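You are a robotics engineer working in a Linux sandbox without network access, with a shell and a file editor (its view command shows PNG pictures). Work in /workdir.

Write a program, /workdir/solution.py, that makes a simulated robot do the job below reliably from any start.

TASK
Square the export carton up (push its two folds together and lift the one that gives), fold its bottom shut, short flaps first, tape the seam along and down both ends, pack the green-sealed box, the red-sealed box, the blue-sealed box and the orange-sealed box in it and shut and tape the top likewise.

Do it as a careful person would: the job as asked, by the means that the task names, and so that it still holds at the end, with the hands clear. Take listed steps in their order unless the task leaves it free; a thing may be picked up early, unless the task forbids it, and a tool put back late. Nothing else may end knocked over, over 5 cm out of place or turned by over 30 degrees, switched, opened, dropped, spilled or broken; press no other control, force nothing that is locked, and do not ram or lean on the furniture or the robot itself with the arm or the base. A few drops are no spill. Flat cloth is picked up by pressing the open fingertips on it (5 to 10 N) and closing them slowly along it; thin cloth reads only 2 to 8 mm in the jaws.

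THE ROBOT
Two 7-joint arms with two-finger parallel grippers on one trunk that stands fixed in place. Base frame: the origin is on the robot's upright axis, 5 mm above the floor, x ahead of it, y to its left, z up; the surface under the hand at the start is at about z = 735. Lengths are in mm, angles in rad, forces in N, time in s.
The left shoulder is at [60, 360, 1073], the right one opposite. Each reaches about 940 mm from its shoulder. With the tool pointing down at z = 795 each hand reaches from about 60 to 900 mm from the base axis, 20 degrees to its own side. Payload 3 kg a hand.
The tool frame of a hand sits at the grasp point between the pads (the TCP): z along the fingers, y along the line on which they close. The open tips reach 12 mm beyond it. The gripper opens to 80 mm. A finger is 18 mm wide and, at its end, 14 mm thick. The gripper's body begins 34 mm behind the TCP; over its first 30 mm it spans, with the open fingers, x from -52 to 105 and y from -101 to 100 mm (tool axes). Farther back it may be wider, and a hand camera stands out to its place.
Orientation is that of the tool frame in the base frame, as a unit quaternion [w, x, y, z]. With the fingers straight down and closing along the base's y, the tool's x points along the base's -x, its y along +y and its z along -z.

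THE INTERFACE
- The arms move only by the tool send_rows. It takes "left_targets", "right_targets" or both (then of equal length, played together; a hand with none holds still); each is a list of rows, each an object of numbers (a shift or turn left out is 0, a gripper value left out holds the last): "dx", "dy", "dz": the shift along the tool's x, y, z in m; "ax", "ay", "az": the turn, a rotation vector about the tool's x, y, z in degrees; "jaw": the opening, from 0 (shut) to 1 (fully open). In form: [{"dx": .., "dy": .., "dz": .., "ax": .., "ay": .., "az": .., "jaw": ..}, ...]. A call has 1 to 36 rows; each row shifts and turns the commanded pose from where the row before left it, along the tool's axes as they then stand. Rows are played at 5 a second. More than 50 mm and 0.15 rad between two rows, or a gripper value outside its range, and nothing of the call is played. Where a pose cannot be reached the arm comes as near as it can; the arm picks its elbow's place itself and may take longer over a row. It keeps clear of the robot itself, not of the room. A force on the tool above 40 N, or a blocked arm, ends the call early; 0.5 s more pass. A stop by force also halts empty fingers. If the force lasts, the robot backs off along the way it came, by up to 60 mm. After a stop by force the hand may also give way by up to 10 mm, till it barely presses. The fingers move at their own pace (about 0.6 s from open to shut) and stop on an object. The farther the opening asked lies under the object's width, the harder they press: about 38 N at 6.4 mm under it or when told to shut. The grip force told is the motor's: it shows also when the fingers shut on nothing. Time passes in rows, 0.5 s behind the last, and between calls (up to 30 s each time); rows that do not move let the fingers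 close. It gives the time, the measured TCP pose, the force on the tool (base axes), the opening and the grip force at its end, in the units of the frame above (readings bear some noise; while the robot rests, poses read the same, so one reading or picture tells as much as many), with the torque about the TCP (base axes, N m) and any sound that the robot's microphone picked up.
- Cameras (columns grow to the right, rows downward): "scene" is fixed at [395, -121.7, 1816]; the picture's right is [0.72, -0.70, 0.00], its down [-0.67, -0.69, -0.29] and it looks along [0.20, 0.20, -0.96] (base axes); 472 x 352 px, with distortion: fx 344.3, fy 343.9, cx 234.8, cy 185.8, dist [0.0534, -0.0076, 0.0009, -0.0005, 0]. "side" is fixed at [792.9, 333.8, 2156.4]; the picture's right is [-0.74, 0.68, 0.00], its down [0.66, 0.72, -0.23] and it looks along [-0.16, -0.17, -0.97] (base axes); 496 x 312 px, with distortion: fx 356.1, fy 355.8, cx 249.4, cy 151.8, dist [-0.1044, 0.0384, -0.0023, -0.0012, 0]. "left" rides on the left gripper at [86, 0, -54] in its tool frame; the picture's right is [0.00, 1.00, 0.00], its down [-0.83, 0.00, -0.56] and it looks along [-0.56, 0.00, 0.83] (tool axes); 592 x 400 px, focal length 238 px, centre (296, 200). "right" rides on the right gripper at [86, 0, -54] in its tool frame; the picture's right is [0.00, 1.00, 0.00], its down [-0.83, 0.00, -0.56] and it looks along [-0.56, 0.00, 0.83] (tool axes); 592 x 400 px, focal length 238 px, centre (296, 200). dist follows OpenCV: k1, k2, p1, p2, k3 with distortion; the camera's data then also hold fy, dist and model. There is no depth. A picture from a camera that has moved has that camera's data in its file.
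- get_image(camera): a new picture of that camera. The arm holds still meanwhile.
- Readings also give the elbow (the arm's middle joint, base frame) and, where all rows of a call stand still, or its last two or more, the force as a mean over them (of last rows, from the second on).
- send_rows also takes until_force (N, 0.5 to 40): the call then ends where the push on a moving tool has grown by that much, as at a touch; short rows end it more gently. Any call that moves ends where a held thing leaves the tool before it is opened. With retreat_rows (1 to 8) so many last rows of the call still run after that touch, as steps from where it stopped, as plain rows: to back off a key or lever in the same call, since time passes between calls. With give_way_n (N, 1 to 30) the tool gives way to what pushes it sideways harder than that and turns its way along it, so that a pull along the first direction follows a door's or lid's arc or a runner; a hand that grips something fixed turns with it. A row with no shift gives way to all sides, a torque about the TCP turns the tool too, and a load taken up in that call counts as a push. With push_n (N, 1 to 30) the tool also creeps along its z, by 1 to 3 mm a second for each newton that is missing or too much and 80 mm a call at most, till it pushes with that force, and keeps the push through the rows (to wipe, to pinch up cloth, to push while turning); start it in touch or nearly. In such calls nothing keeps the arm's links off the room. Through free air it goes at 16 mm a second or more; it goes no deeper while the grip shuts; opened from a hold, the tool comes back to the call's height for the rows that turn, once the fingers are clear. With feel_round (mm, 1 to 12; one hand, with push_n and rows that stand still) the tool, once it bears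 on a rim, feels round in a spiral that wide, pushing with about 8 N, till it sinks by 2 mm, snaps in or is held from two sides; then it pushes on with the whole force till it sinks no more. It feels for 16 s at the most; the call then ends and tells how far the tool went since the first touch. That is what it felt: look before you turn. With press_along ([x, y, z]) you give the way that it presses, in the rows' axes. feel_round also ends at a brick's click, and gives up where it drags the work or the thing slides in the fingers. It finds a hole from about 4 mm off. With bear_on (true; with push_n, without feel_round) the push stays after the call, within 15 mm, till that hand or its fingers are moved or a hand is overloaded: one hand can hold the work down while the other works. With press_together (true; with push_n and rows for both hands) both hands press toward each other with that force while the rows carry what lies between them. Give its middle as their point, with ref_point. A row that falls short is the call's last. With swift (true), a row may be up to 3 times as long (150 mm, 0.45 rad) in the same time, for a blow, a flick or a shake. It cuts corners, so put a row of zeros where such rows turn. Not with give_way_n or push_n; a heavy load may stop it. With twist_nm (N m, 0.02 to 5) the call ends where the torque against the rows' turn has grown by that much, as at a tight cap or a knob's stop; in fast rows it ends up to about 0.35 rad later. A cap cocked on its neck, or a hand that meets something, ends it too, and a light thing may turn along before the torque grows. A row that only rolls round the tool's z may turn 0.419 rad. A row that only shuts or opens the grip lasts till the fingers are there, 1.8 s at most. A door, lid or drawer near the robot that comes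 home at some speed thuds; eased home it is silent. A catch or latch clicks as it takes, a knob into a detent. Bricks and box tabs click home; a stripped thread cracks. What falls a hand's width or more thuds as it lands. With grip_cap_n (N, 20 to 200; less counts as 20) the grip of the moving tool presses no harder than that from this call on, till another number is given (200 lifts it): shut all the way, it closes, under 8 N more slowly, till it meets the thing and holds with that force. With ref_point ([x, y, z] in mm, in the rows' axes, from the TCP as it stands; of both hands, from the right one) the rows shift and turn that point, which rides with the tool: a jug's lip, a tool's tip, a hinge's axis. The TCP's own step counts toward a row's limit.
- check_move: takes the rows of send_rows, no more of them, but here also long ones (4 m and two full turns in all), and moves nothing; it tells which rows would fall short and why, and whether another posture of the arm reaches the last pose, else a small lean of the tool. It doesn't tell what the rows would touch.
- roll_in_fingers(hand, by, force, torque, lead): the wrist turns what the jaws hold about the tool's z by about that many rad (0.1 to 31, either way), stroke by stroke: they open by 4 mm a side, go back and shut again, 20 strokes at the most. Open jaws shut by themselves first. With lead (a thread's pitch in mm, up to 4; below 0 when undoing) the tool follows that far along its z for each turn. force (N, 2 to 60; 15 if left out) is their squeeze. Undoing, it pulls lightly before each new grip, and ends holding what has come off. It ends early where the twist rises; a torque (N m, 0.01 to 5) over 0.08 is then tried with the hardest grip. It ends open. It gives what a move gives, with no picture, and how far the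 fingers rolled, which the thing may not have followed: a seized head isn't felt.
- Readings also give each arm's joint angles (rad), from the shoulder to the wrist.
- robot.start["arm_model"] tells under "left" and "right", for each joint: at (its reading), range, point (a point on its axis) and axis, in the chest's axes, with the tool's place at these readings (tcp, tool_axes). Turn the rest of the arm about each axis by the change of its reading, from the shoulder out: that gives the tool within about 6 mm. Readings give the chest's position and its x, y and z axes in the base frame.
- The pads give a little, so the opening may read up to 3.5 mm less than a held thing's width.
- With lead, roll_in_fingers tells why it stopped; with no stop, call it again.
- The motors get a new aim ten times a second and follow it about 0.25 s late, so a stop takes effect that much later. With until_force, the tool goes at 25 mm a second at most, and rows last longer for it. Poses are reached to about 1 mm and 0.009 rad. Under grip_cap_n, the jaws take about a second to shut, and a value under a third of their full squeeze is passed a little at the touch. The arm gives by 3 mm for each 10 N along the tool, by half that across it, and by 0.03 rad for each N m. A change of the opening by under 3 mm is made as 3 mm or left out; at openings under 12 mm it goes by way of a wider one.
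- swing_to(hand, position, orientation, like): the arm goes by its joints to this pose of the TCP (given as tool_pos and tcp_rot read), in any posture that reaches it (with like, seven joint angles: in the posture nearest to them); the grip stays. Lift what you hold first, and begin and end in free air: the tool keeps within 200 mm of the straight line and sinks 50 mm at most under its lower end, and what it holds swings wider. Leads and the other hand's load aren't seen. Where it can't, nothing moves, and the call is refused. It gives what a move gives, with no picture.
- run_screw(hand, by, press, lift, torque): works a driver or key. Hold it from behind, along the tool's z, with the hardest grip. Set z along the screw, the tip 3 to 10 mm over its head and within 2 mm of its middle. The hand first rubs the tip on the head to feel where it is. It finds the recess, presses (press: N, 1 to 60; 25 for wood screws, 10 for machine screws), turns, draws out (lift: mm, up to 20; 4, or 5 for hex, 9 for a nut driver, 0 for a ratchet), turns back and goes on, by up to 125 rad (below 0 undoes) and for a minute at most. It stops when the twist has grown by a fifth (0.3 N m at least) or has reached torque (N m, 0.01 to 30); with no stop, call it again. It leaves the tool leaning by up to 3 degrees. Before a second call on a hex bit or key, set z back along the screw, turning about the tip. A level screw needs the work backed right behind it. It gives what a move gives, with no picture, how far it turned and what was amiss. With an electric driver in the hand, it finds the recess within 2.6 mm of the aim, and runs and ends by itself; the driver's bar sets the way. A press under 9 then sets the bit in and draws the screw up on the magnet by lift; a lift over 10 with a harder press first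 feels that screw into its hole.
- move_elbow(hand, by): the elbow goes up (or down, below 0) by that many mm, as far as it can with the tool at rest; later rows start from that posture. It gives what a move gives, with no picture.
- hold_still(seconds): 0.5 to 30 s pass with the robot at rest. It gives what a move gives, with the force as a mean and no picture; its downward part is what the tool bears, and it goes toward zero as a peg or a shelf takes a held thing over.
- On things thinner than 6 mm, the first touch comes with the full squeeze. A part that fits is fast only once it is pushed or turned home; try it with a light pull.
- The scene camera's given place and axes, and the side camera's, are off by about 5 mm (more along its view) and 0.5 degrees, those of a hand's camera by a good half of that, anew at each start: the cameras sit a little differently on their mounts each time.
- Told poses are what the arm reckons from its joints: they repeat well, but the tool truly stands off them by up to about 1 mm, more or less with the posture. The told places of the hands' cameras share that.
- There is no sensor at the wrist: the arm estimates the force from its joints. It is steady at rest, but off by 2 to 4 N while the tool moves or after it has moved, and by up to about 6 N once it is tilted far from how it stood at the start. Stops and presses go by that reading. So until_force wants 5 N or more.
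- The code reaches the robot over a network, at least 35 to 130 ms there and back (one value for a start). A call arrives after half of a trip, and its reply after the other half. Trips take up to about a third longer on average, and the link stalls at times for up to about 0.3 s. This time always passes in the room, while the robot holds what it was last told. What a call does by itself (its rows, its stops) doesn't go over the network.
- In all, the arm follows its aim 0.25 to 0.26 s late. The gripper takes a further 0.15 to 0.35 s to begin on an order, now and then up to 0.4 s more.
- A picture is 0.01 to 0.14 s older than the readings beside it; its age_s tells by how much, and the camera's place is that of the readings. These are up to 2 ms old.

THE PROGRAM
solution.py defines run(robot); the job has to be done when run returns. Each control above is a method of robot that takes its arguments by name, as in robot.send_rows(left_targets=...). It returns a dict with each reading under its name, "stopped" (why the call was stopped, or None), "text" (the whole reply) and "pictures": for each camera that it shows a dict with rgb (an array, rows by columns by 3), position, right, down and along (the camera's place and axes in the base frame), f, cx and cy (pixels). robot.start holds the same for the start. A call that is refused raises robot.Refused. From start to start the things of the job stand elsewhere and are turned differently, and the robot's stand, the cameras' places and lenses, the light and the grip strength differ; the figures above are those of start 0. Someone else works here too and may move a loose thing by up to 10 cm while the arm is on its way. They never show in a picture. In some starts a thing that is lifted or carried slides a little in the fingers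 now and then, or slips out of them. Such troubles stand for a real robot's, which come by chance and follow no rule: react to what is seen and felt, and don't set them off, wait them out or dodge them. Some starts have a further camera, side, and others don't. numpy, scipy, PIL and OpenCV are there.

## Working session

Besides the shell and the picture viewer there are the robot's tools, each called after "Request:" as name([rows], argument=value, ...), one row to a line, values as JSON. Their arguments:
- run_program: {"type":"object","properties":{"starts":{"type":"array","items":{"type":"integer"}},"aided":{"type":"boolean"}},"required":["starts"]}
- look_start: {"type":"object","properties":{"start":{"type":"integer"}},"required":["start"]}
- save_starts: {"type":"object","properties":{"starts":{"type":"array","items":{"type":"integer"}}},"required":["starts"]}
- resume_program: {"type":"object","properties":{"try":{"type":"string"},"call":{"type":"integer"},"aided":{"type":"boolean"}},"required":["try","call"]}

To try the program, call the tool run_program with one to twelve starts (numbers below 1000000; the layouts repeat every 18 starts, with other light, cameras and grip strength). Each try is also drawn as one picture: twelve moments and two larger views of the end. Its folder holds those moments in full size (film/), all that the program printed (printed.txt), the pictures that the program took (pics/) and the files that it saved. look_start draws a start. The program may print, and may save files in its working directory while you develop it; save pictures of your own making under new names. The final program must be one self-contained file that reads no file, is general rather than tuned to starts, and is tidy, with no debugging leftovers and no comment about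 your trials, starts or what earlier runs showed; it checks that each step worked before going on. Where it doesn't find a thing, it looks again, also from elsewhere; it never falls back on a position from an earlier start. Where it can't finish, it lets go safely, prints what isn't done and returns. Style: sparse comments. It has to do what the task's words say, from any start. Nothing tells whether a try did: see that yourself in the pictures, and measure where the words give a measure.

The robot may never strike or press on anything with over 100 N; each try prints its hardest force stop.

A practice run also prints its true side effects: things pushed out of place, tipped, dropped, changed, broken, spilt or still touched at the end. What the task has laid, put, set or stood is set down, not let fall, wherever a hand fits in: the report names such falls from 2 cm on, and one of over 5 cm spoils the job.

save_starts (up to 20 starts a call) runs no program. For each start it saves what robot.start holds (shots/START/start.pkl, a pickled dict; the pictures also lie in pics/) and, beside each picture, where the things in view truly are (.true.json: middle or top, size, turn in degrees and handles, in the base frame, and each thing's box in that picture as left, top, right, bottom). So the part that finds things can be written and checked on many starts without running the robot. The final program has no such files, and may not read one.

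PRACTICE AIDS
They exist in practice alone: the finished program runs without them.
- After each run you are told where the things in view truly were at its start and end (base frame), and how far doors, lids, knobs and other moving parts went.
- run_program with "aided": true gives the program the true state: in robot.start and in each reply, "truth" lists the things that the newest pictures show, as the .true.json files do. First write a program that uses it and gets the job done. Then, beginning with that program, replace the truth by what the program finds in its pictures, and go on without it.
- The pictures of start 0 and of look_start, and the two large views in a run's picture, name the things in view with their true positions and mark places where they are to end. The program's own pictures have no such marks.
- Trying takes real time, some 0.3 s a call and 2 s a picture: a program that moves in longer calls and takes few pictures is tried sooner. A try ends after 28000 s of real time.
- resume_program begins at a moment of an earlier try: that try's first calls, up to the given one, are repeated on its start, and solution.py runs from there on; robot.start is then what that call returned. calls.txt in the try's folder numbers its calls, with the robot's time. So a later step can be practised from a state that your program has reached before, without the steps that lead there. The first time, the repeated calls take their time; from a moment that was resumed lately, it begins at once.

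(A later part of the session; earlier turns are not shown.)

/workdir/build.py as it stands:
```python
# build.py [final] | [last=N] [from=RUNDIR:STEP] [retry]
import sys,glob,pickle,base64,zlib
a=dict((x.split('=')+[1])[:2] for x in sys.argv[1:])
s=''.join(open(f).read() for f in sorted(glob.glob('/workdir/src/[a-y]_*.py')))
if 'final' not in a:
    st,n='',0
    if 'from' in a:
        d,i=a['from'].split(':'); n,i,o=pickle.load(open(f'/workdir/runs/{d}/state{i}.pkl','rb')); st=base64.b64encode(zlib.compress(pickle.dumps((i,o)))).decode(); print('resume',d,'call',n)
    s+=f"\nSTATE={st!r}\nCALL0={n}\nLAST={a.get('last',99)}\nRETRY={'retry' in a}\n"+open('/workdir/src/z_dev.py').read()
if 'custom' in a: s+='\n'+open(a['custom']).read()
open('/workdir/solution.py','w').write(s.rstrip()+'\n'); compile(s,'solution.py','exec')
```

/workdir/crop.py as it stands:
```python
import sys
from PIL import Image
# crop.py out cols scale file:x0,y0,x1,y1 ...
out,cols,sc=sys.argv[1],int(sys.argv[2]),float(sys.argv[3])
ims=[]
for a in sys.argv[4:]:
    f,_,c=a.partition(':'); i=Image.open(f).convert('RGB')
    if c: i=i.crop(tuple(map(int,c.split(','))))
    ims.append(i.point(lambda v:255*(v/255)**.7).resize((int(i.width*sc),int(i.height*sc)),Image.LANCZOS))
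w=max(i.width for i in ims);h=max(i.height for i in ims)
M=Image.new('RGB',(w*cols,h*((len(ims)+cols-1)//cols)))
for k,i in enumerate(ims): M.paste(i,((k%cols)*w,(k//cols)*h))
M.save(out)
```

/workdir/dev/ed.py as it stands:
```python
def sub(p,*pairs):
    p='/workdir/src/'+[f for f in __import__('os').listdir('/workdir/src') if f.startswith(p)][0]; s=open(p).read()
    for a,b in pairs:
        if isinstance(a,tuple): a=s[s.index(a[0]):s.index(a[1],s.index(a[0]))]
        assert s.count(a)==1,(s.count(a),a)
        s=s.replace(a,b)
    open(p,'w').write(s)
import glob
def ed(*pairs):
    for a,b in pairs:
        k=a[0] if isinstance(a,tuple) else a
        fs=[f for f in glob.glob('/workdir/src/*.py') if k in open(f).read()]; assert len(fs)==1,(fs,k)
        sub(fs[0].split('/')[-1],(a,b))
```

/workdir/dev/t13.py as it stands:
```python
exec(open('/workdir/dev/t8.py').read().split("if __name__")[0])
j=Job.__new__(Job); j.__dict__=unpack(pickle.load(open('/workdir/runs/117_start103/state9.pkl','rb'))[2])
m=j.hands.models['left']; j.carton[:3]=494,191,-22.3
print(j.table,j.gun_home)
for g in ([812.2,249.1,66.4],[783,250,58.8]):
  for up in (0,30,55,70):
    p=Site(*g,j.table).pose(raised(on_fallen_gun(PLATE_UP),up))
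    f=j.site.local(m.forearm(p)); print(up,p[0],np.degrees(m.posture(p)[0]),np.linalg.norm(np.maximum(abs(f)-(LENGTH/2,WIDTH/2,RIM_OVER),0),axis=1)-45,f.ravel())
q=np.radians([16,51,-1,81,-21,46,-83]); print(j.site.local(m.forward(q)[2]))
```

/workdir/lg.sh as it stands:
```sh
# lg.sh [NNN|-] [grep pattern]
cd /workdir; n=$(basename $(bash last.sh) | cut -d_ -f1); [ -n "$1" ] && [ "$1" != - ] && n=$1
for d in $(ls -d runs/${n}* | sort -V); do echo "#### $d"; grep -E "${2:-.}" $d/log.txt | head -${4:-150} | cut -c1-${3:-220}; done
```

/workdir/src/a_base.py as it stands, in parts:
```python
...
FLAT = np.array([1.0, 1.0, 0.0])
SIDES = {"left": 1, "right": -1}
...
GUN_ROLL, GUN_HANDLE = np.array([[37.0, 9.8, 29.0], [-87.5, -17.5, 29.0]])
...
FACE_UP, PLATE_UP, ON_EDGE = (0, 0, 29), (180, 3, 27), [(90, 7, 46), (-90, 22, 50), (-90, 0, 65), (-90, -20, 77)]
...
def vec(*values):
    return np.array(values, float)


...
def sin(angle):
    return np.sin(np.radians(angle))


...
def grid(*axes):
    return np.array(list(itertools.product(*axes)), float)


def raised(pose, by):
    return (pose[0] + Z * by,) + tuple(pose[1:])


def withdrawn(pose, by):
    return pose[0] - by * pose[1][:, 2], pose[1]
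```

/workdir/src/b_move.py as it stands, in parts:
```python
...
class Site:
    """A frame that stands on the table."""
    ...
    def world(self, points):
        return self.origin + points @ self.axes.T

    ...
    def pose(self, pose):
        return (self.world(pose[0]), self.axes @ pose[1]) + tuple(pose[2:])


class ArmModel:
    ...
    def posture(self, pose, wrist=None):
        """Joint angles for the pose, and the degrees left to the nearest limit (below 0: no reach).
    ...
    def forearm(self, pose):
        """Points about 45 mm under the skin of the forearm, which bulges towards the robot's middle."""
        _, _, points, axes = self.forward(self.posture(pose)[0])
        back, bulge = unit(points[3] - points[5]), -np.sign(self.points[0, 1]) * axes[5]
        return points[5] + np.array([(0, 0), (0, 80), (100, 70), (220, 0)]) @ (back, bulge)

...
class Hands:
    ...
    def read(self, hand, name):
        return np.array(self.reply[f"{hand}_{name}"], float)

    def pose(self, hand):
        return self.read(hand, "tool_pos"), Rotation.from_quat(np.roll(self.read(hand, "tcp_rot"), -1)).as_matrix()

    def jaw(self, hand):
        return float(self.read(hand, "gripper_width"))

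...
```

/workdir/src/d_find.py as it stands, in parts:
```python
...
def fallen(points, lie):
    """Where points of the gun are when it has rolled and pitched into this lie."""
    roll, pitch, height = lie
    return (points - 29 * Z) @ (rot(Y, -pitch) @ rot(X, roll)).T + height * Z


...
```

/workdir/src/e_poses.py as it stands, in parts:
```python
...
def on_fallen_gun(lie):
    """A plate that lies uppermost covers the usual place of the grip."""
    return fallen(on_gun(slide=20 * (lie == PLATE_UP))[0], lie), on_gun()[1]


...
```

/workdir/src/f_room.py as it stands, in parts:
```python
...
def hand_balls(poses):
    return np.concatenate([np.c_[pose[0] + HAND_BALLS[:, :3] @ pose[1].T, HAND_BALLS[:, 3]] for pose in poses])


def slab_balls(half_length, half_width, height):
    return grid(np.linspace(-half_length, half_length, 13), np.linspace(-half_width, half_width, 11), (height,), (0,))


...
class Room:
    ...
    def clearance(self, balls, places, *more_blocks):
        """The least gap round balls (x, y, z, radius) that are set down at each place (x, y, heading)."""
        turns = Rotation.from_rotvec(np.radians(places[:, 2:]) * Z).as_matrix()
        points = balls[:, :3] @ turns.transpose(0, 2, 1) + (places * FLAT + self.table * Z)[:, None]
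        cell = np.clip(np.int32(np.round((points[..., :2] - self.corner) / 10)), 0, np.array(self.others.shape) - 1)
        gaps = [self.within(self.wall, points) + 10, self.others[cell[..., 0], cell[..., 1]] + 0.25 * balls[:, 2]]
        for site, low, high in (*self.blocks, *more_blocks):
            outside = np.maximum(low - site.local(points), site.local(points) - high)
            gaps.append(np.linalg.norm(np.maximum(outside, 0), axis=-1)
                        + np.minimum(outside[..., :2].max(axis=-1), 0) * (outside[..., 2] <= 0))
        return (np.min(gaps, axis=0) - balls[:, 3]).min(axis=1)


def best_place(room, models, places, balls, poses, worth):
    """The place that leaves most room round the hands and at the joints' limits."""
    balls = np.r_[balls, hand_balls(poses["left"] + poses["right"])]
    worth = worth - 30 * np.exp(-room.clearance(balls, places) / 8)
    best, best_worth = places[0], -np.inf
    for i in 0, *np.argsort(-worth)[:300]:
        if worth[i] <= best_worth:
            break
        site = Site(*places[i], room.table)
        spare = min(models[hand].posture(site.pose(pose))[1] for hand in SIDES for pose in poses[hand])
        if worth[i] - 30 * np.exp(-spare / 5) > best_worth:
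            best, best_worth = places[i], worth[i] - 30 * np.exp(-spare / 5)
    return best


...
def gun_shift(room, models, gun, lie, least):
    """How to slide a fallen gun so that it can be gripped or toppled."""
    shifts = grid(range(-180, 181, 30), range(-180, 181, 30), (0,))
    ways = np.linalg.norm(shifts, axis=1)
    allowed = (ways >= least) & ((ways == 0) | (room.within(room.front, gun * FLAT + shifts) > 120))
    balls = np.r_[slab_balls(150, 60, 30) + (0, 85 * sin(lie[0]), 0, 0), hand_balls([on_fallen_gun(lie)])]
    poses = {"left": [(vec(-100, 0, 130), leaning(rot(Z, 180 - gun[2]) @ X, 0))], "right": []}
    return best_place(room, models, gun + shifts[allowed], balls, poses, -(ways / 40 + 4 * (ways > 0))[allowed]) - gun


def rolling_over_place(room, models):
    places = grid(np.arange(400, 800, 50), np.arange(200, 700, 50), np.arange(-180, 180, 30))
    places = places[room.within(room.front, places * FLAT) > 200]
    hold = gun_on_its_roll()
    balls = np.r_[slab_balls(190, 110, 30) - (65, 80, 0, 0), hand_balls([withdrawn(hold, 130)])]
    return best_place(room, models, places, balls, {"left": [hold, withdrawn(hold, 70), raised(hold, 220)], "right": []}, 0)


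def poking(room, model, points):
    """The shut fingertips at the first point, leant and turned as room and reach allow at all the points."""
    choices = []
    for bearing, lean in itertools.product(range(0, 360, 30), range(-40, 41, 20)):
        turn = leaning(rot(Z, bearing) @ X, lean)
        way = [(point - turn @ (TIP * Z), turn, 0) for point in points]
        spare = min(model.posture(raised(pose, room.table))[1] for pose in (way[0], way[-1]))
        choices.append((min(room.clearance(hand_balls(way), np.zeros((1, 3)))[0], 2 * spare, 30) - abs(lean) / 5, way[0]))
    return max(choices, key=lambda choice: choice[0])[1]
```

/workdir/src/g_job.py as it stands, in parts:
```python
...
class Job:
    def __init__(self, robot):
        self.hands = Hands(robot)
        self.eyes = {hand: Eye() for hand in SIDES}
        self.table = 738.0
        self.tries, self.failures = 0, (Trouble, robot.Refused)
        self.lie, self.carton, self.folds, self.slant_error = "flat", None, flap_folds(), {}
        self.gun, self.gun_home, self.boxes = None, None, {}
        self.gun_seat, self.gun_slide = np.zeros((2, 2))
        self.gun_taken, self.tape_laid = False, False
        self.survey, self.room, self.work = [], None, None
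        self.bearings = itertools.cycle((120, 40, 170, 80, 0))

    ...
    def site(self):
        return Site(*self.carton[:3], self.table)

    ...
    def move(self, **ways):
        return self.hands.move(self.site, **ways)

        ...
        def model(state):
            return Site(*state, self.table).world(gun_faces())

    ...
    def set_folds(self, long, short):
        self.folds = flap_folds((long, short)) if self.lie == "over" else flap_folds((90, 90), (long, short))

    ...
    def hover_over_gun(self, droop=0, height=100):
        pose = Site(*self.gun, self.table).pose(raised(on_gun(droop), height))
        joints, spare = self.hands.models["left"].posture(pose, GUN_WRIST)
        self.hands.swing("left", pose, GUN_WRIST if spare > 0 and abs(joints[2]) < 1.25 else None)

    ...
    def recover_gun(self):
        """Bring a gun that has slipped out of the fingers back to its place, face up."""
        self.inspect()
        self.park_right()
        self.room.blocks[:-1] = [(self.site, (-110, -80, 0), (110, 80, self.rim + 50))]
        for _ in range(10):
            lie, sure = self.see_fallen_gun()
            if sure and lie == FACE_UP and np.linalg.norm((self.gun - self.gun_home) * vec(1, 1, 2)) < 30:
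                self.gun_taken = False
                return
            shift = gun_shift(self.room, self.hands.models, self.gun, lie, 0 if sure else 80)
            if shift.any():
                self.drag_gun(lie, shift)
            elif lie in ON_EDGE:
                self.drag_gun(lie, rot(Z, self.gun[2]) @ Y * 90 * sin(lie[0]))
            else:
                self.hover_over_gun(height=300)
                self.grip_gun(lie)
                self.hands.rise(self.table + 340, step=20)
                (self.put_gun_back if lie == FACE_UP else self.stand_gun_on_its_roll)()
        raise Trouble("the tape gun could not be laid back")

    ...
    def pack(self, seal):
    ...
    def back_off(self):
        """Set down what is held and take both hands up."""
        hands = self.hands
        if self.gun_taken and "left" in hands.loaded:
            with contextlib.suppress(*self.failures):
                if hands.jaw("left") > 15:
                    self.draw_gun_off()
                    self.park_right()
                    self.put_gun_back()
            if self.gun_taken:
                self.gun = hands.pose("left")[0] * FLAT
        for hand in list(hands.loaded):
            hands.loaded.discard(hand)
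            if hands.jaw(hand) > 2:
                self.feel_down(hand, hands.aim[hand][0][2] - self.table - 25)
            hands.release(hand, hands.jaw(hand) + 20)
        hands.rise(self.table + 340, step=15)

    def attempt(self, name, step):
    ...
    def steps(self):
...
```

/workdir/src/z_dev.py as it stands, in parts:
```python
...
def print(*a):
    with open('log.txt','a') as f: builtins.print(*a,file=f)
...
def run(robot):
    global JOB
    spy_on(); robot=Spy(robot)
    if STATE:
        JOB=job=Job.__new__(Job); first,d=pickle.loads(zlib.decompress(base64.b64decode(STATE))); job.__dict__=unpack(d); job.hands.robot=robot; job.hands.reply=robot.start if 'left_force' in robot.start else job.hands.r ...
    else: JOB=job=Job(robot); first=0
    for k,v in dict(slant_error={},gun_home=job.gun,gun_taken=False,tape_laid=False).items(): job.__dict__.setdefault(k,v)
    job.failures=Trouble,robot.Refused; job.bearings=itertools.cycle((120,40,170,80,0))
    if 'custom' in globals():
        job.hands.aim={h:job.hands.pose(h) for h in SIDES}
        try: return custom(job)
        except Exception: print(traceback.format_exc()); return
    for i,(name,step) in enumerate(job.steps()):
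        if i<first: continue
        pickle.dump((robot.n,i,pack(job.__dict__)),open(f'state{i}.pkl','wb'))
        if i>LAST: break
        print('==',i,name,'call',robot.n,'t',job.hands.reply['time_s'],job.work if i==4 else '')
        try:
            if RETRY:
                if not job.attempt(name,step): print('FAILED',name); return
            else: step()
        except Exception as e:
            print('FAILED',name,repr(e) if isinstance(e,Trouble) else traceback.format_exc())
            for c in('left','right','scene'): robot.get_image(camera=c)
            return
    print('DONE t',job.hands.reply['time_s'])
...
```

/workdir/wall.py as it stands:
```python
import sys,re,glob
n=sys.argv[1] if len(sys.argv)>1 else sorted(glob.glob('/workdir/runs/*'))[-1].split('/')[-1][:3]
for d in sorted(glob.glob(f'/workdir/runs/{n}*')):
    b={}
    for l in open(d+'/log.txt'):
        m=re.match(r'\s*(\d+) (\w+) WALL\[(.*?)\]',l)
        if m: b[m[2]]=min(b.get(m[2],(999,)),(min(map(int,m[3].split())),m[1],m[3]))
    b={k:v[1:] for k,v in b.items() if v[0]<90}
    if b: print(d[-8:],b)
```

```bash
cd /workdir && python3 - <<'E'
exec(open('/workdir/dev/ed.py').read())
ed(("""        return (np.min(gaps, axis=0) - balls[:, 3]).min(axis=1)


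def best_place(room, models, places, balls, poses, worth):
    \"\"\"The place that leaves most room round the hands and at the joints' limits.\"\"\"
""","""        return (np.min(gaps, axis=0) - balls[:, 3]).min(axis=1)

    def forearm_gap(self, model, pose):
        return self.clearance(np.c_[model.forearm(pose) - self.table * Z, np.full(4, 45)], np.zeros((1, 3)))[0]


def best_place(room, models, places, balls, poses, worth, low_hold=None):
    \"\"\"The place that leaves most room round the hands, at the joints' limits and for the left forearm in a low hold.\"\"\"
"""),
("""for hand in SIDES for pose in poses[hand])
        if worth""","""for hand in SIDES for pose in poses[hand])
        if low_hold:
            spare = min(spare, room.forearm_gap(models["left"], site.pose(low_hold)) / 2)
        if worth"""),
("""    return best_place(room, models, gun + shifts[allowed], balls, poses, -(ways / 40 + 4 * (ways > 0))[allowed]) - gun
""","""    effort = ways / 40 + 4 * (ways > 0)
    return best_place(room, models, gun + shifts[allowed], balls, poses, -effort[allowed], on_fallen_gun(lie)) - gun
"""),
("""    return best_place(room, models, places, balls, {"left": [hold, withdrawn(hold, 70), raised(hold, 220)], "right": []}, 0)
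""","""    poses = {"left": [hold, withdrawn(hold, 70), raised(hold, 220)], "right": []}
    return best_place(room, models, places, balls, poses, 0, hold)
"""),
("""        spare = min(model.posture(raised(pose, room.table))[1] for pose in (way[0], way[-1]))
        choices.append((min(room.clearance(hand_balls(way), np.zeros((1, 3)))[0], 2 * spare, 30) - abs(lean) / 5, way[0]))
""","""        ends = raised(way[1], room.table), raised(way[2], room.table)
        spare = min(min(2 * model.posture(pose)[1], room.forearm_gap(model, pose)) for pose in ends)
        choices.append((min(room.clearance(hand_balls(way), np.zeros((1, 3)))[0], spare, 30) - abs(lean) / 5, way[0]))
"""),
("""            shift = gun_shift(self.room, self.hands.models, self.gun, lie, 0 if sure else 80)
""","""            may_stay = sure and np.linalg.norm(self.gun - self.gun_tried) > 30
            shift = gun_shift(self.room, self.hands.models, self.gun, lie, 0 if may_stay else 80)
"""),
("""            else:
                self.hover_over_gun(height=300)
""","""            else:
                self.gun_tried = self.gun
                self.hover_over_gun(height=300)
"""),
("""        self.gun, self.gun_home, self.boxes = None, None, {}
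""","""        self.gun, self.gun_home, self.gun_tried, self.boxes = None, None, np.zeros(3), {}
"""),
("dict(slant_error={},","dict(gun_tried=np.zeros(3),slant_error={},"))
E
cat >> dev/t13.py <<'E'
j.room.blocks[:-1]=[(j.site,(-110,-80,0),(110,80,j.rim+50))]
for g in ([847.2,196.6,62.4],[812.2,249.1,66.4],[783,250,58.8]):
    t=time.time(); s=gun_shift(j.room,j.hands.models,vec(*g),PLATE_UP,0); top=Site(*g).world(fallen(GUN_ROLL,PLATE_UP))*FLAT+55*Z
    p=poking(j.room,m,[top+70*Z,top,top+s])
    print(g,s,j.room.forearm_gap(m,Site(*(g+s),j.table).pose(on_fallen_gun(PLATE_UP))),p[1][:,2]*100,[(round(m.posture(q)[1]),round(j.room.forearm_gap(m,q))) for q in (raised(p,j.table),raised(p,j.table-70),(p[0]+s+(j.table-70)*Z,p[1]))],time.time()-t)
t=time.time(); print(rolling_over_place(j.room,j.hands.models),time.time()-t)
E
python3 dev/t13.py | tail -4; grep -h "rolling_over" runs/*/log.txt | tail -5; cat dev/drop.py | head -30
```

```text
[847.2, 196.6, 62.4] [ -60. -120.    0.] 2.550012126007573 [ 32. -56. -77.] [(35, 67), (31, 24), (44, 11)] 0.8834333419799805
[812.2, 249.1, 66.4] [ 60. 180.   0.] 11.953143522768045 [ 56. -32. -77.] [(20, 22), (30, 19), (22, 113)] 0.7986929416656494
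[783, 250, 58.8] [120. 180.   0.] 23.123375751258436 [ 56. -32. -77.] [(26, 8), (38, 6), (11, 118)] 0.7821125984191895
[600. 500. -30.] 0.0772407054901123
# rolling_over_place [500. 200. 150.]
# rolling_over_place [500. 200. 150.]
# rolling_over_place [700. 450.  30.]
# rolling_over_place [450. 400. 150.]
# rolling_over_place [750. 500.  30.]
def custom(job):
    h=job.hands; rng=np.random.default_rng(SEED); job.gun_home=job.gun
    for n in range(DROPS):
        job.tries=1; job.bring_to_work(); job.over_gun(); job.move(right=[holding_down(vec(40,0,job.rim+z),-45,30) for z in(80,40,20,5,-5.5)])
        try:
            job.reach_for_gun(); job.take_gun(); h.swing('left',job.gun_aloft())
            k=rng.integers(4)
            if k:
                a,b=job.gun_aloft(),job.site.pose(job.roller(rng.uniform(-135,100),60,rng.uniform(70,90),125)); u=min(1,rng.uniform(.3,1.4))
                h.swing('left',(a[0]+(b[0]-a[0])*u,a[1]@Rotation.from_rotvec(u*Rotation.from_matrix(a[1].T@b[1]).as_rotvec()).as_matrix()))
            print('== DROP',n,k and u,'call',h.robot.n); h.release('left',80)
        except job.failures as e: print('== REAL',e)
        h.loaded.add('left'); h.move(left=[h.aim['left']+(0,)]*5); job.back_off()
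        if not job.attempt('recover',job.recover_gun): print('FAILED'); return
    print('DONE')
SEED,DROPS=3,5
```

```bash
cd /workdir && python3 - <<'E'
exec(open('/workdir/dev/ed.py').read())
ed(("grid(range(-180, 181, 30), range(-180, 181, 30), (0,))","grid(range(-180, 181, 30), range(-180, 301, 30), (0,))"),
("""    balls = np.r_[slab_balls(150, 60, 30) + (0, 85 * sin(lie[0]), 0, 0), hand_balls([on_fallen_gun(lie)])]
""","""    body = slab_balls(150, 60, 30)
    balls = np.r_[body + (0, 85 * sin(lie[0]), 0, 0), hand_balls([on_fallen_gun(lie)])]
"""),
("""    effort = ways / 40 + 4 * (ways > 0)
""","""    effort = ways / 40 + 4 * (ways > 0) + np.exp(-room.clearance(body, gun + shifts / 2) / 8)
"""))
E
python3 dev/t13.py | tail -4; python3 build.py from=117_start103:9 retry
```

```text
[847.2, 196.6, 62.4] [ 30. 240.   0.] 20.4339812874519 [ 56. -32. -77.] [(47, 18), (40, -9), (28, 118)] 0.9307413101196289
[812.2, 249.1, 66.4] [ 60. 180.   0.] 11.953143522768045 [ 56. -32. -77.] [(20, 22), (30, 19), (22, 113)] 0.8387377262115479
[783, 250, 58.8] [120. 180.   0.] 23.123375751258436 [ 56. -32. -77.] [(26, 8), (38, 6), (11, 118)] 0.8040542602539062
[600. 500. -30.] 0.07619476318359375
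resume 117_start103 call 158
```

```bash
cd /workdir && grep -E "^23[67] " runs/117_start103/q.txt | cut -c1-100; cat > dev/c7.py <<'E'
def custom(job):
    job.gun_taken=job.tape_laid=True; job.set_folds(90,90); job.gun=job.hands.pose('left')[0]*FLAT; job.hands.robot.n=238
    for i,(name,step) in enumerate(job.steps()):
        if i<9: continue
        pickle.dump((job.hands.robot.n,i,pack(job.__dict__)),open(f'state{i}.pkl','wb'))
        print('==',i,name,'call',job.hands.robot.n)
        if not job.attempt(name,step): print('FAILED',name); return
    print('DONE')
E
python3 build.py from=117_start103:9 custom=dev/c7.py; cat sm.sh
```

```text
236 swing_to put_gun_back 508.7 [0 11 3 110 -13 46 -139][201 355 1368][705 342 1058] [43 14 13 122 8
237 send_rows back_off 510.3 [0 11 3 110 -13 46 -139][201 355 1368][704 342 1058] [43 14 13 122 88 6
resume 117_start103 call 158
# summary of logs: sm.sh [NNN]
bash /workdir/lg.sh ${1:--} 'Trying|whole|REFUSED|leant|FAILED|DONE|Error|thud|crack|limit|blocked|out of reach|== 4' 230
python3 /workdir/wall.py $1
```

Request:
resume_program(try="117_start103", call=238, aided=true)

```text
start 103: the program ran to its end; ended at 1327 s after 379 calls; force stops 0; side effects: none; picture: runs/131_start103/film.png
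truly, at the start (base frame, mm): green-sealed box middle [616.0, -224.0, 816.0], turned 15.0 degrees; export carton inside top [741.0, 217.0, 827.0], turned 178.0 degrees; red-sealed box middle [603.0, -168.0, 816.0], turned 15.0 degrees; blue-sealed box middle [586.0, -112.0, 816.0], turned 15.0 degrees; orange-sealed box middle [573.0, -56.0, 816.0], turned 15.0 degrees; export carton right bottom flap middle [563.0, 263.0, 753.0], turned to -0.0 degrees (shut 90.0, open 0.0); export carton back bottom flap middle [593.0, 266.0, 760.0], turned to 0.0 degrees (shut 90.0, open 0.0); export carton right wall middle [559.0, 153.0, 753.0], turned to 2.0 degrees (shut 90.0, open 0.0); export carton back wall middle [589.0, 152.0, 760.0], turned to 178.0 degrees (shut 90.0, open 0.0); export carton right top flap middle [556.0, 43.0, 753.0], turned to -0.0 degrees (shut 90.0, open 0.0); export carton back top flap middle [586.0, 38.0, 760.0], turned to 0.0 degrees (shut 90.0, open 0.0); ribbed foam stand middle [594.0, -140.0, 766.0], turned 15.0 degrees; export carton front bottom flap middle [743.0, 261.0, 751.0], turned to 0.0 degrees (shut 90.0, open 0.0); export carton left bottom flap middle [773.0, 256.0, 757.0], turned to 0.0 degrees (shut 90.0, open 0.0); export carton left wall middle [769.0, 146.0, 757.0], turned to 2.0 degrees (shut 90.0, open 0.0)
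truly, at the end (base frame, mm): export carton middle [469.0, 127.0, 826.0], turned 157.0 degrees; green-sealed box middle [526.0, 249.0, 819.0], turned 157.0 degrees; export carton inside top [499.0, 197.0, 757.0], turned 157.0 degrees; red-sealed box middle [516.0, 227.0, 819.0], turned 157.0 degrees; blue-sealed box middle [506.0, 204.0, 819.0], turned 157.0 degrees; orange-sealed box middle [487.0, 161.0, 819.0], turned -23.0 degrees; export carton front top flap middle [484.0, 162.0, 902.0], turned to 90.3 degrees (shut 90.0, open 0.0); export carton back top flap middle [510.0, 235.0, 902.0], turned to 90.2 degrees (shut 90.0, open 0.0); export carton left top flap middle [560.0, 171.0, 898.0], turned to 90.0 degrees (shut 90.0, open 0.0); export carton right top flap middle [434.0, 226.0, 898.0], turned to 90.0 degrees (shut 90.0, open 0.0); export carton back wall middle [525.0, 270.0, 826.0], turned to 91.6 degrees (shut 90.0, open 0.0); export carton left wall middle [596.0, 157.0, 826.0], turned to 88.4 degrees (shut 90.0, open 0.0); export carton right wall middle [399.0, 240.0, 826.0], turned to 88.4 degrees (shut 90.0, open 0.0); export carton front bottom flap middle [484.0, 162.0, 751.0], turned to 90.0 degrees (shut 90.0, open 0.0); export carton back bottom flap middle [510.0, 235.0, 751.0], turned to 90.0 degrees (shut 90.0, open 0.0); export carton left bottom flap middle [560.0, 171.0, 754.0], turned to 89.7 degrees (shut 90.0, open 0.0)
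truly, parts that move: export carton right bottom flap turns from 90 (shut) to 0 (open) degrees: -0 at the start, -0 to 142.3 on the way, 89.8 at the end; export carton back bottom flap turns from 90 (shut) to 0 (open) degrees: 0 at the start, -92.4 to 90.3 on the way, 90 at the end; export carton right wall turns from 90 (shut) to 0 (open) degrees: 2 at the start, 2 to 135 on the way, 88.4 at the end; export carton back wall turns from 90 (shut) to 0 (open) degrees: 178 at the start, 45 to 178 on the way, 91.6 at the end; export carton right top flap turns from 90 (shut) to 0 (open) degrees: -0 at the start, -0 to 95.7 on the way, 90 at the end; export carton back top flap turns from 90 (shut) to 0 (open) degrees: 0 at the start, -91.9 to 90.3 on the way, 90.2 at the end; export carton front bottom flap turns from 90 (shut) to 0 (open) degrees: 0 at the start, -92.4 to 90.4 on the way, 90 at the end; export carton left bottom flap turns from 90 (shut) to 0 (open) degrees: 0 at the start, 0 to 142.5 on the way, 89.7 at the end
```

```bash
cd /workdir && d=runs/$(ls runs | tail -1); echo $d; grep -E "^(==|Trying|FAIL|DONE|# [gfr]|\* see_fallen|Trace)|leant|stopped|heard: thud" $d/log.txt | grep -v "touch" | cut -c1-160
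```

```text
runs/131_start103
== 9 tape the bottom call 238
# find_fallen_gun ((180, 3, 27), array([846.7, 197.1,  62.6]), np.float64(0.6970612295509607))
* see_fallen_gun p4 m0.00 [846.7 197.1  62.6] err [ 0.4 -0.6 -0.4] z28.6 tilt176
# gun_shift [ 30. 240.   0.]
# find_fallen_gun ((180, 3, 27), array([876.5, 422.1,  63.5]), np.float64(0.6692800649429604))
* see_fallen_gun p6 m0.18 [876.5 422.1  63.5] err [-2.4 -1.8 -0.5] z28.6 tilt176
# gun_shift [-30.  30.   0.]
# find_fallen_gun ((180, 3, 27), array([856.7, 442.4,  66.5]), np.float64(0.6133854196081657))
* see_fallen_gun p8 m0.13 [856.7 442.4  66.5] err [-2.7 -2.9 -0.5] z28.6 tilt176
# gun_shift [0. 0. 0.]
# rolling_over_place [600. 500. -30.]
# find_fallen_gun ((-90, -20, 77), array([587. , 525.2, -23.2]), np.float64(0.7822916769301724))
* see_fallen_gun p11 m0.75 [587.  525.2 -23.2] err [ 1.9 -2.3 -3.2] z78.6 tilt90
# gun_shift [  0. -30.   0.]
# find_fallen_gun ((-90, 22, 50), array([526.3, 550.6, -24. ]), np.float64(0.8570689092724836))
* see_fallen_gun p13 m0.15 [526.3 550.6 -24. ] err [ 0.3 -2.5  0. ] z50.6 tilt90
# gun_shift [ 30. -60.   0.]
# find_fallen_gun ((0, 0, 29), array([489.3, 428.6, -33.5]), np.float64(0.7795424346535346))
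* see_fallen_gun p15 m0.22 [489.3 428.6 -33.5] err [-0.3 -0.7  0.5] z30.6 tilt0
# gun_shift [0. 0. 0.]
# find_fallen_gun ((0, 0, 29), array([789.9, 465. ,  17.9]), np.float64(0.8482606732626575))
* see_fallen_gun p20 m0.19 [789.9 465.   17.9] err [-1.4 -0.6 -0.1] z30.6 tilt0
== 10 turn the carton over call 355
== 11 spread the long top flaps call 377
== 12 pack the green-sealed box call 392
== 13 pack the red-sealed box call 415
== 14 pack the blue-sealed box call 437
== 15 pack the orange-sealed box call 459
== 16 fold the short top flaps call 481
== 17 fold the long top flaps call 498
== 18 tape the top call 517
DONE
```

```bash
cd /workdir && for d in runs/*; do n=$(basename $d | cut -c1-3); if [ $((10#$n)) -ge 85 ] && [ -f $d/log.txt ]; then if grep -q "== 0 " $d/log.txt; then echo "$(basename $d) $(grep -E '^(DONE|FAILED)' $d/log.txt | cut -c1-30) | $(grep -E 'left the tool' $d/log.txt | grep -v Trying | awk '{print $2}' | tr '\n' ' ')"; fi; fi; done | grep -v "^[0-9]*_start[0-9]*  | $"; grep -v "row 1 " runs/106_start56/log.txt | awk '/== 12/,0' | grep -B4 -A14 "left the tool" | head -40 | cut -c1-170
```

```text
089_start10 FAILED tape the bottom | open_carton draw_gun_off 
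089_start11 FAILED square the carton up | open_carton square_up 
089_start12 DONE t 1043.1 | open_carton square_up 
089_start5 DONE t 989.3 | open_carton 
089_start8 FAILED square the carton up | open_carton 
089_start9 DONE t 1008.9 | open_carton square_up hover_over_gun 
090_start11 FAILED tape the top | open_carton square_up take_gun hover_over_gun 
090_start13  | open_carton 
090_start14 DONE t 1034.6 | open_carton square_up 
090_start15 DONE t 969.2 | square_up 
090_start16 DONE t 990.6 | open_carton square_up 
090_start17 DONE t 1030.1 | open_carton square_up 
090_start8 DONE t 994.9 | 
091_start36 DONE t 1086.9 | open_carton take_gun 
091_start37 DONE t 1013.6 | open_carton square_up 
091_start38 DONE t 1003.1 | 
091_start40 FAILED tape the bottom | square_up put_gun_back 
091_start43 DONE t 1097.4 | open_carton square_up 
091_start49 DONE t 1113.6 | open_carton square_up 
106_start10 FAILED pack the green-sealed b | open_carton 
106_start11 DONE t 1215.6 | square_up lay_tape 
106_start40 DONE t 1056.3 | square_up 
106_start56 FAILED pack the green-sealed b | open_carton grip_gun pack 
106_start61 DONE t 1139.7 | 
106_start65 DONE t 1350.2 | open_carton square_up grip_gun put_gun_back recover_gun 
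106_start67 DONE t 1086.5 | square_up 
106_start70 DONE t 1100.3 | open_carton square_up 
112_start10 DONE t 1094.4 | square_up pack 
112_start113 DONE t 1015.7 | square_up 
112_start117 DONE t 1034.2 | open_carton square_up 
112_start21 FAILED square the carton up | 
112_start28 DONE t 1332.5 | square_up pack lay_tape 
112_start30 DONE t 1070.1 | open_carton open_carton square_up 
112_start56 DONE t 1018.4 | square_up 
113_start1 DONE t 185.8 | square_up 
113_start13 DONE t 217.6 | square_up 
113_start16 DONE t 182.8 | open_carton square_up 
113_start21 DONE t 214.1 | open_carton 
113_start7 DONE t 233.4 | square_up 
114_start103 FAILED pack the orange-sealed  | pack 
114_start108 DONE t 1153.4 | square_up 
114_start111 FAILED find the boxes | 
114_start114 FAILED tape the bottom | put_gun_back 
114_start115 DONE t 1062.3 | open_carton square_up 
117_start10 DONE t 1081.0 | open_carton square_up 
117_start103 FAILED tape the bottom | put_gun_back 
117_start111 DONE t 1139.2 | square_up 
117_start114 DONE t 1132.1 | open_carton grip_gun 
117_start65 FAILED fold the short bottom f | open_carton 
  358 pack r F[1 -1 -2] w46.0 
  359 pack r F[1 0 -2] w46.0 
  360 pack r F[1 0 -1] w24.4 
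  361 pack r F[0 0 -2] w24.4 
  362 pack r F[0 -1 -1] w21.8  stopped in row 5 (right hand): the held thing left the tool
Trying to pack the green-sealed box: stopped in row 5 (right hand): the held thing left the tool; the commanded pose is now the measured one
  363 feel_down r F[0 -1 -1] w21.8 
  364 feel_down r F[1 -2 -1] w21.8 
  365 feel_down r F[0 -1 -1] w21.8  stopped in row 5 (right hand): touch
  366 back_off r F[1 -1 -1] w42.0 
  367 back_off r F[0 0 -1] w42.0 
  368 pack l F[-3 0 -2] w80.0 
  369 pack l F[-3 0 -2] w80.0 
  370 view_from_above swing r F[0 -1 -1] w42.0 
  371 view_from_above r F[0 -1 -1] w79.8 
* see_box p74 m0.93 green [384 -213 860 106] err [-12.7 -58.9  30.9]
Trying to pack the green-sealed box: the green-sealed box is not in view
  373 pack l F[-2 0 -2] w80.0 
  374 pack l F[-2 0 -2] w80.0 
  375 view_from_above r F[1 0 -2] w79.8 
```

```bash
cd /workdir && for d in 112_start10 112_start28 114_start103; do grep -v "row 1 " runs/$d/log.txt | awk '/== 12/,0' | grep -B2 -A11 "pack.*in row.*left the tool$" | grep -v "^Trying\|view_from" | cut -c1-120; echo; done; grep -E "^36[0-7] " runs/106_start56/q.txt | sed 's/.*\]\[/[/'; ls runs/106_start56/pics | sed -n 140,152p | tr '\n' ' '
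```

```text
  375 pack r F[0 3 1] w45.9 
  376 pack r F[0 3 1] w24.5 
  377 pack r F[1 2 -2] w19.6  stopped in row 6 (right hand): the held thing left the tool
  378 feel_down r F[1 2 2] w0.0  stopped in row 14 (right hand): touch
  379 back_off r F[0 2 2] w20.1 
  380 back_off r F[0 0 -1] w20.1 
  381 pack l F[-1 -2 1] w80.1 
  382 pack l F[-1 -2 1] w80.1 
* see_box p72 m0.95 orange [684 -214 866 32] err [-1.4  0.4  0.1]
  386 pack swing r F[0 0 0] w79.6 
  387 pack r F[2 2 -1] w47.4 

  377 pack r F[0 1 1] w45.6 
  378 pack r F[0 2 2] w24.6 
  379 pack r F[0 2 0] w14.8  stopped in row 6 (right hand): the held thing left the tool
  380 feel_down r F[0 0 3] w0.0  stopped in row 16 (right hand): touch
  381 back_off r F[-1 0 3] w19.9 
  382 back_off r F[-1 0 -1] w19.9 
  383 pack l F[0 -2 0] w80.0 
  384 pack l F[0 -2 1] w80.0 
* see_box p72 m0.77 orange [836 -258 879 32] err [ 1.2 -1.6  0. ]
  388 pack swing r F[-1 0 0] w80.0 
  389 pack r F[0 -1 0] w46.0 

  381 pack r F[0 0 2] w45.0 
  382 pack r F[1 0 2] w24.5 
  383 pack r F[-1 1 -1] w16.6  stopped in row 6 (right hand): the held thing left the tool
  384 feel_down r F[0 0 3] w0.0  stopped in row 16 (right hand): touch
  385 back_off r F[0 0 4] w20.2 
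  386 back_off r F[-2 0 0] w20.2 
  387 pack l F[-2 2 0] w79.9 
  388 pack l F[-2 2 0] w79.9 
* see_box p75 m0.73 green [615 -226 877 15] err [ 1.1 -1.1 -1.6]
  392 pack swing r F[0 1 0] w79.6 
  393 pack r F[-1 0 1] w47.5 

[380 -199 860]
[380 -199 905]
[377 -189 974]
[377 -188 901]
[378 -187 828]
[378 -186 826]
[377 -187 827]
[379 -185 1070]
360_right.png 377_left.json 377_left.png 378_right.json 378_right.png 383_left.json 383_left.png 384_right.json 384_right.png 393_left.json 393_left.png 394_right.json 394_right.png 
```

```bash
cd /workdir && ls runs/106_start56/pics/*.png | sed -n 68,80p | tr '\n' ' '; ls runs/106_start56/film; python3 crop.py v/a.png 2 1 runs/106_start56/pics/360_right.png runs/106_start56/pics/378_right.png
```

```text
runs/106_start56/pics/351_right.png runs/106_start56/pics/359_left.png runs/106_start56/pics/360_right.png runs/106_start56/pics/377_left.png runs/106_start56/pics/378_right.png runs/106_start56/pics/383_left.png runs/106_start56/pics/384_right.png runs/106_start56/pics/393_left.png runs/106_start56/pics/394_right.png runs/106_start56/pics/401_right.png runs/106_start56/pics/418_right.png runs/106_start56/pics/423_right.png runs/106_start56/pics/428_right.png 00_0s.png
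01_29s.png
02_54s.png
03_91s.png
04_121s.png
05_168s.png
06_211s.png
07_268s.png
08_365s.png
09_510s.png
10_629s.png
11_744s.png
```

View /workdir/v/a.png

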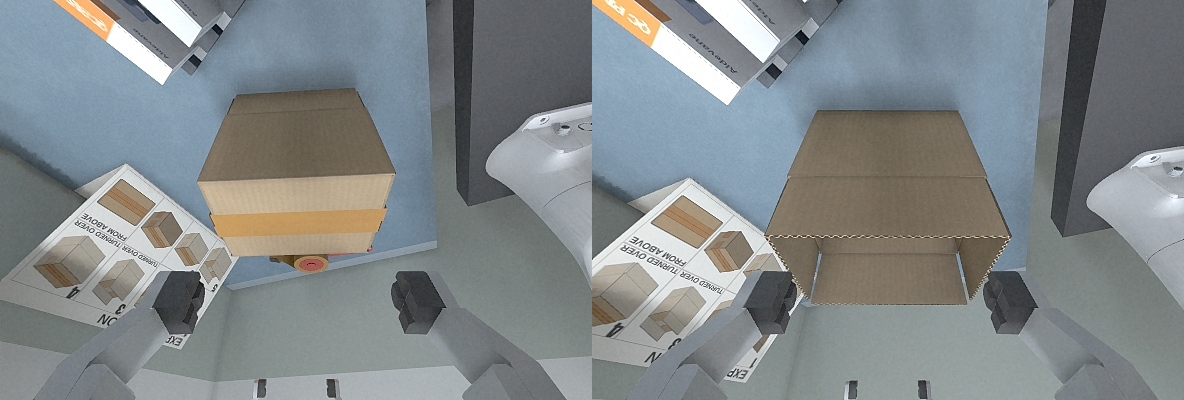

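```bash
cd /workdir && ls runs/106_start56/pics/*.png | tail -7 | tr '\n' ' '; python3 crop.py v/a.png 2 1 runs/106_start56/pics/418_right.png $(ls runs/106_start56/pics/*right.png | tail -2 | head -1)
```

```text
runs/106_start56/pics/394_right.png runs/106_start56/pics/401_right.png runs/106_start56/pics/418_right.png runs/106_start56/pics/423_right.png runs/106_start56/pics/428_right.png runs/106_start56/pics/434_right.png runs/106_start56/pics/440_right.png 
```

View /workdir/v/a.png

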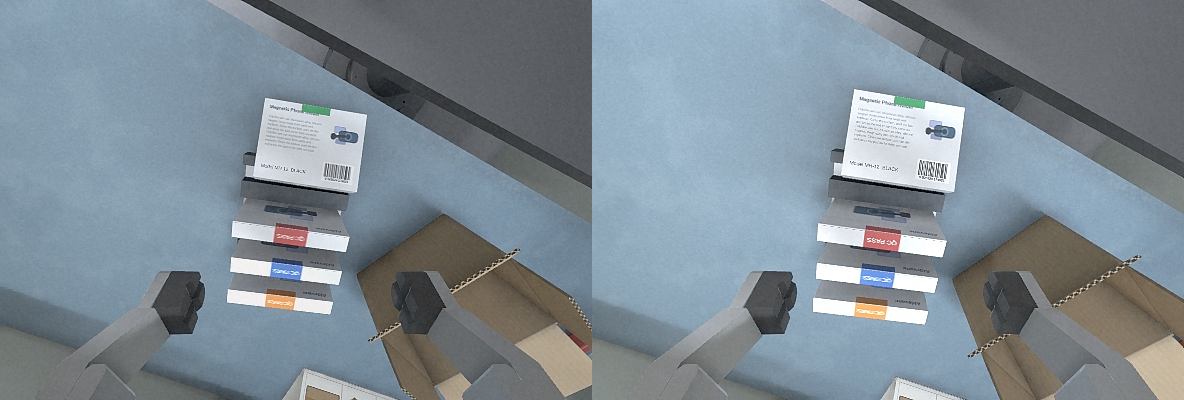

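```bash
cd /workdir && python3 - <<'E'
exec(open('/workdir/dev/ed.py').read())
ed(("""            hands.loaded.discard(hand)
            if hands.jaw(hand) > 2:
""","""            hands.loaded.discard(hand)
            hands.move(**{hand: hands.aim[hand] + (0,)})
            if hands.jaw(hand) > 2:
"""))
E
python3 build.py retry
```

```text
(no output)
```

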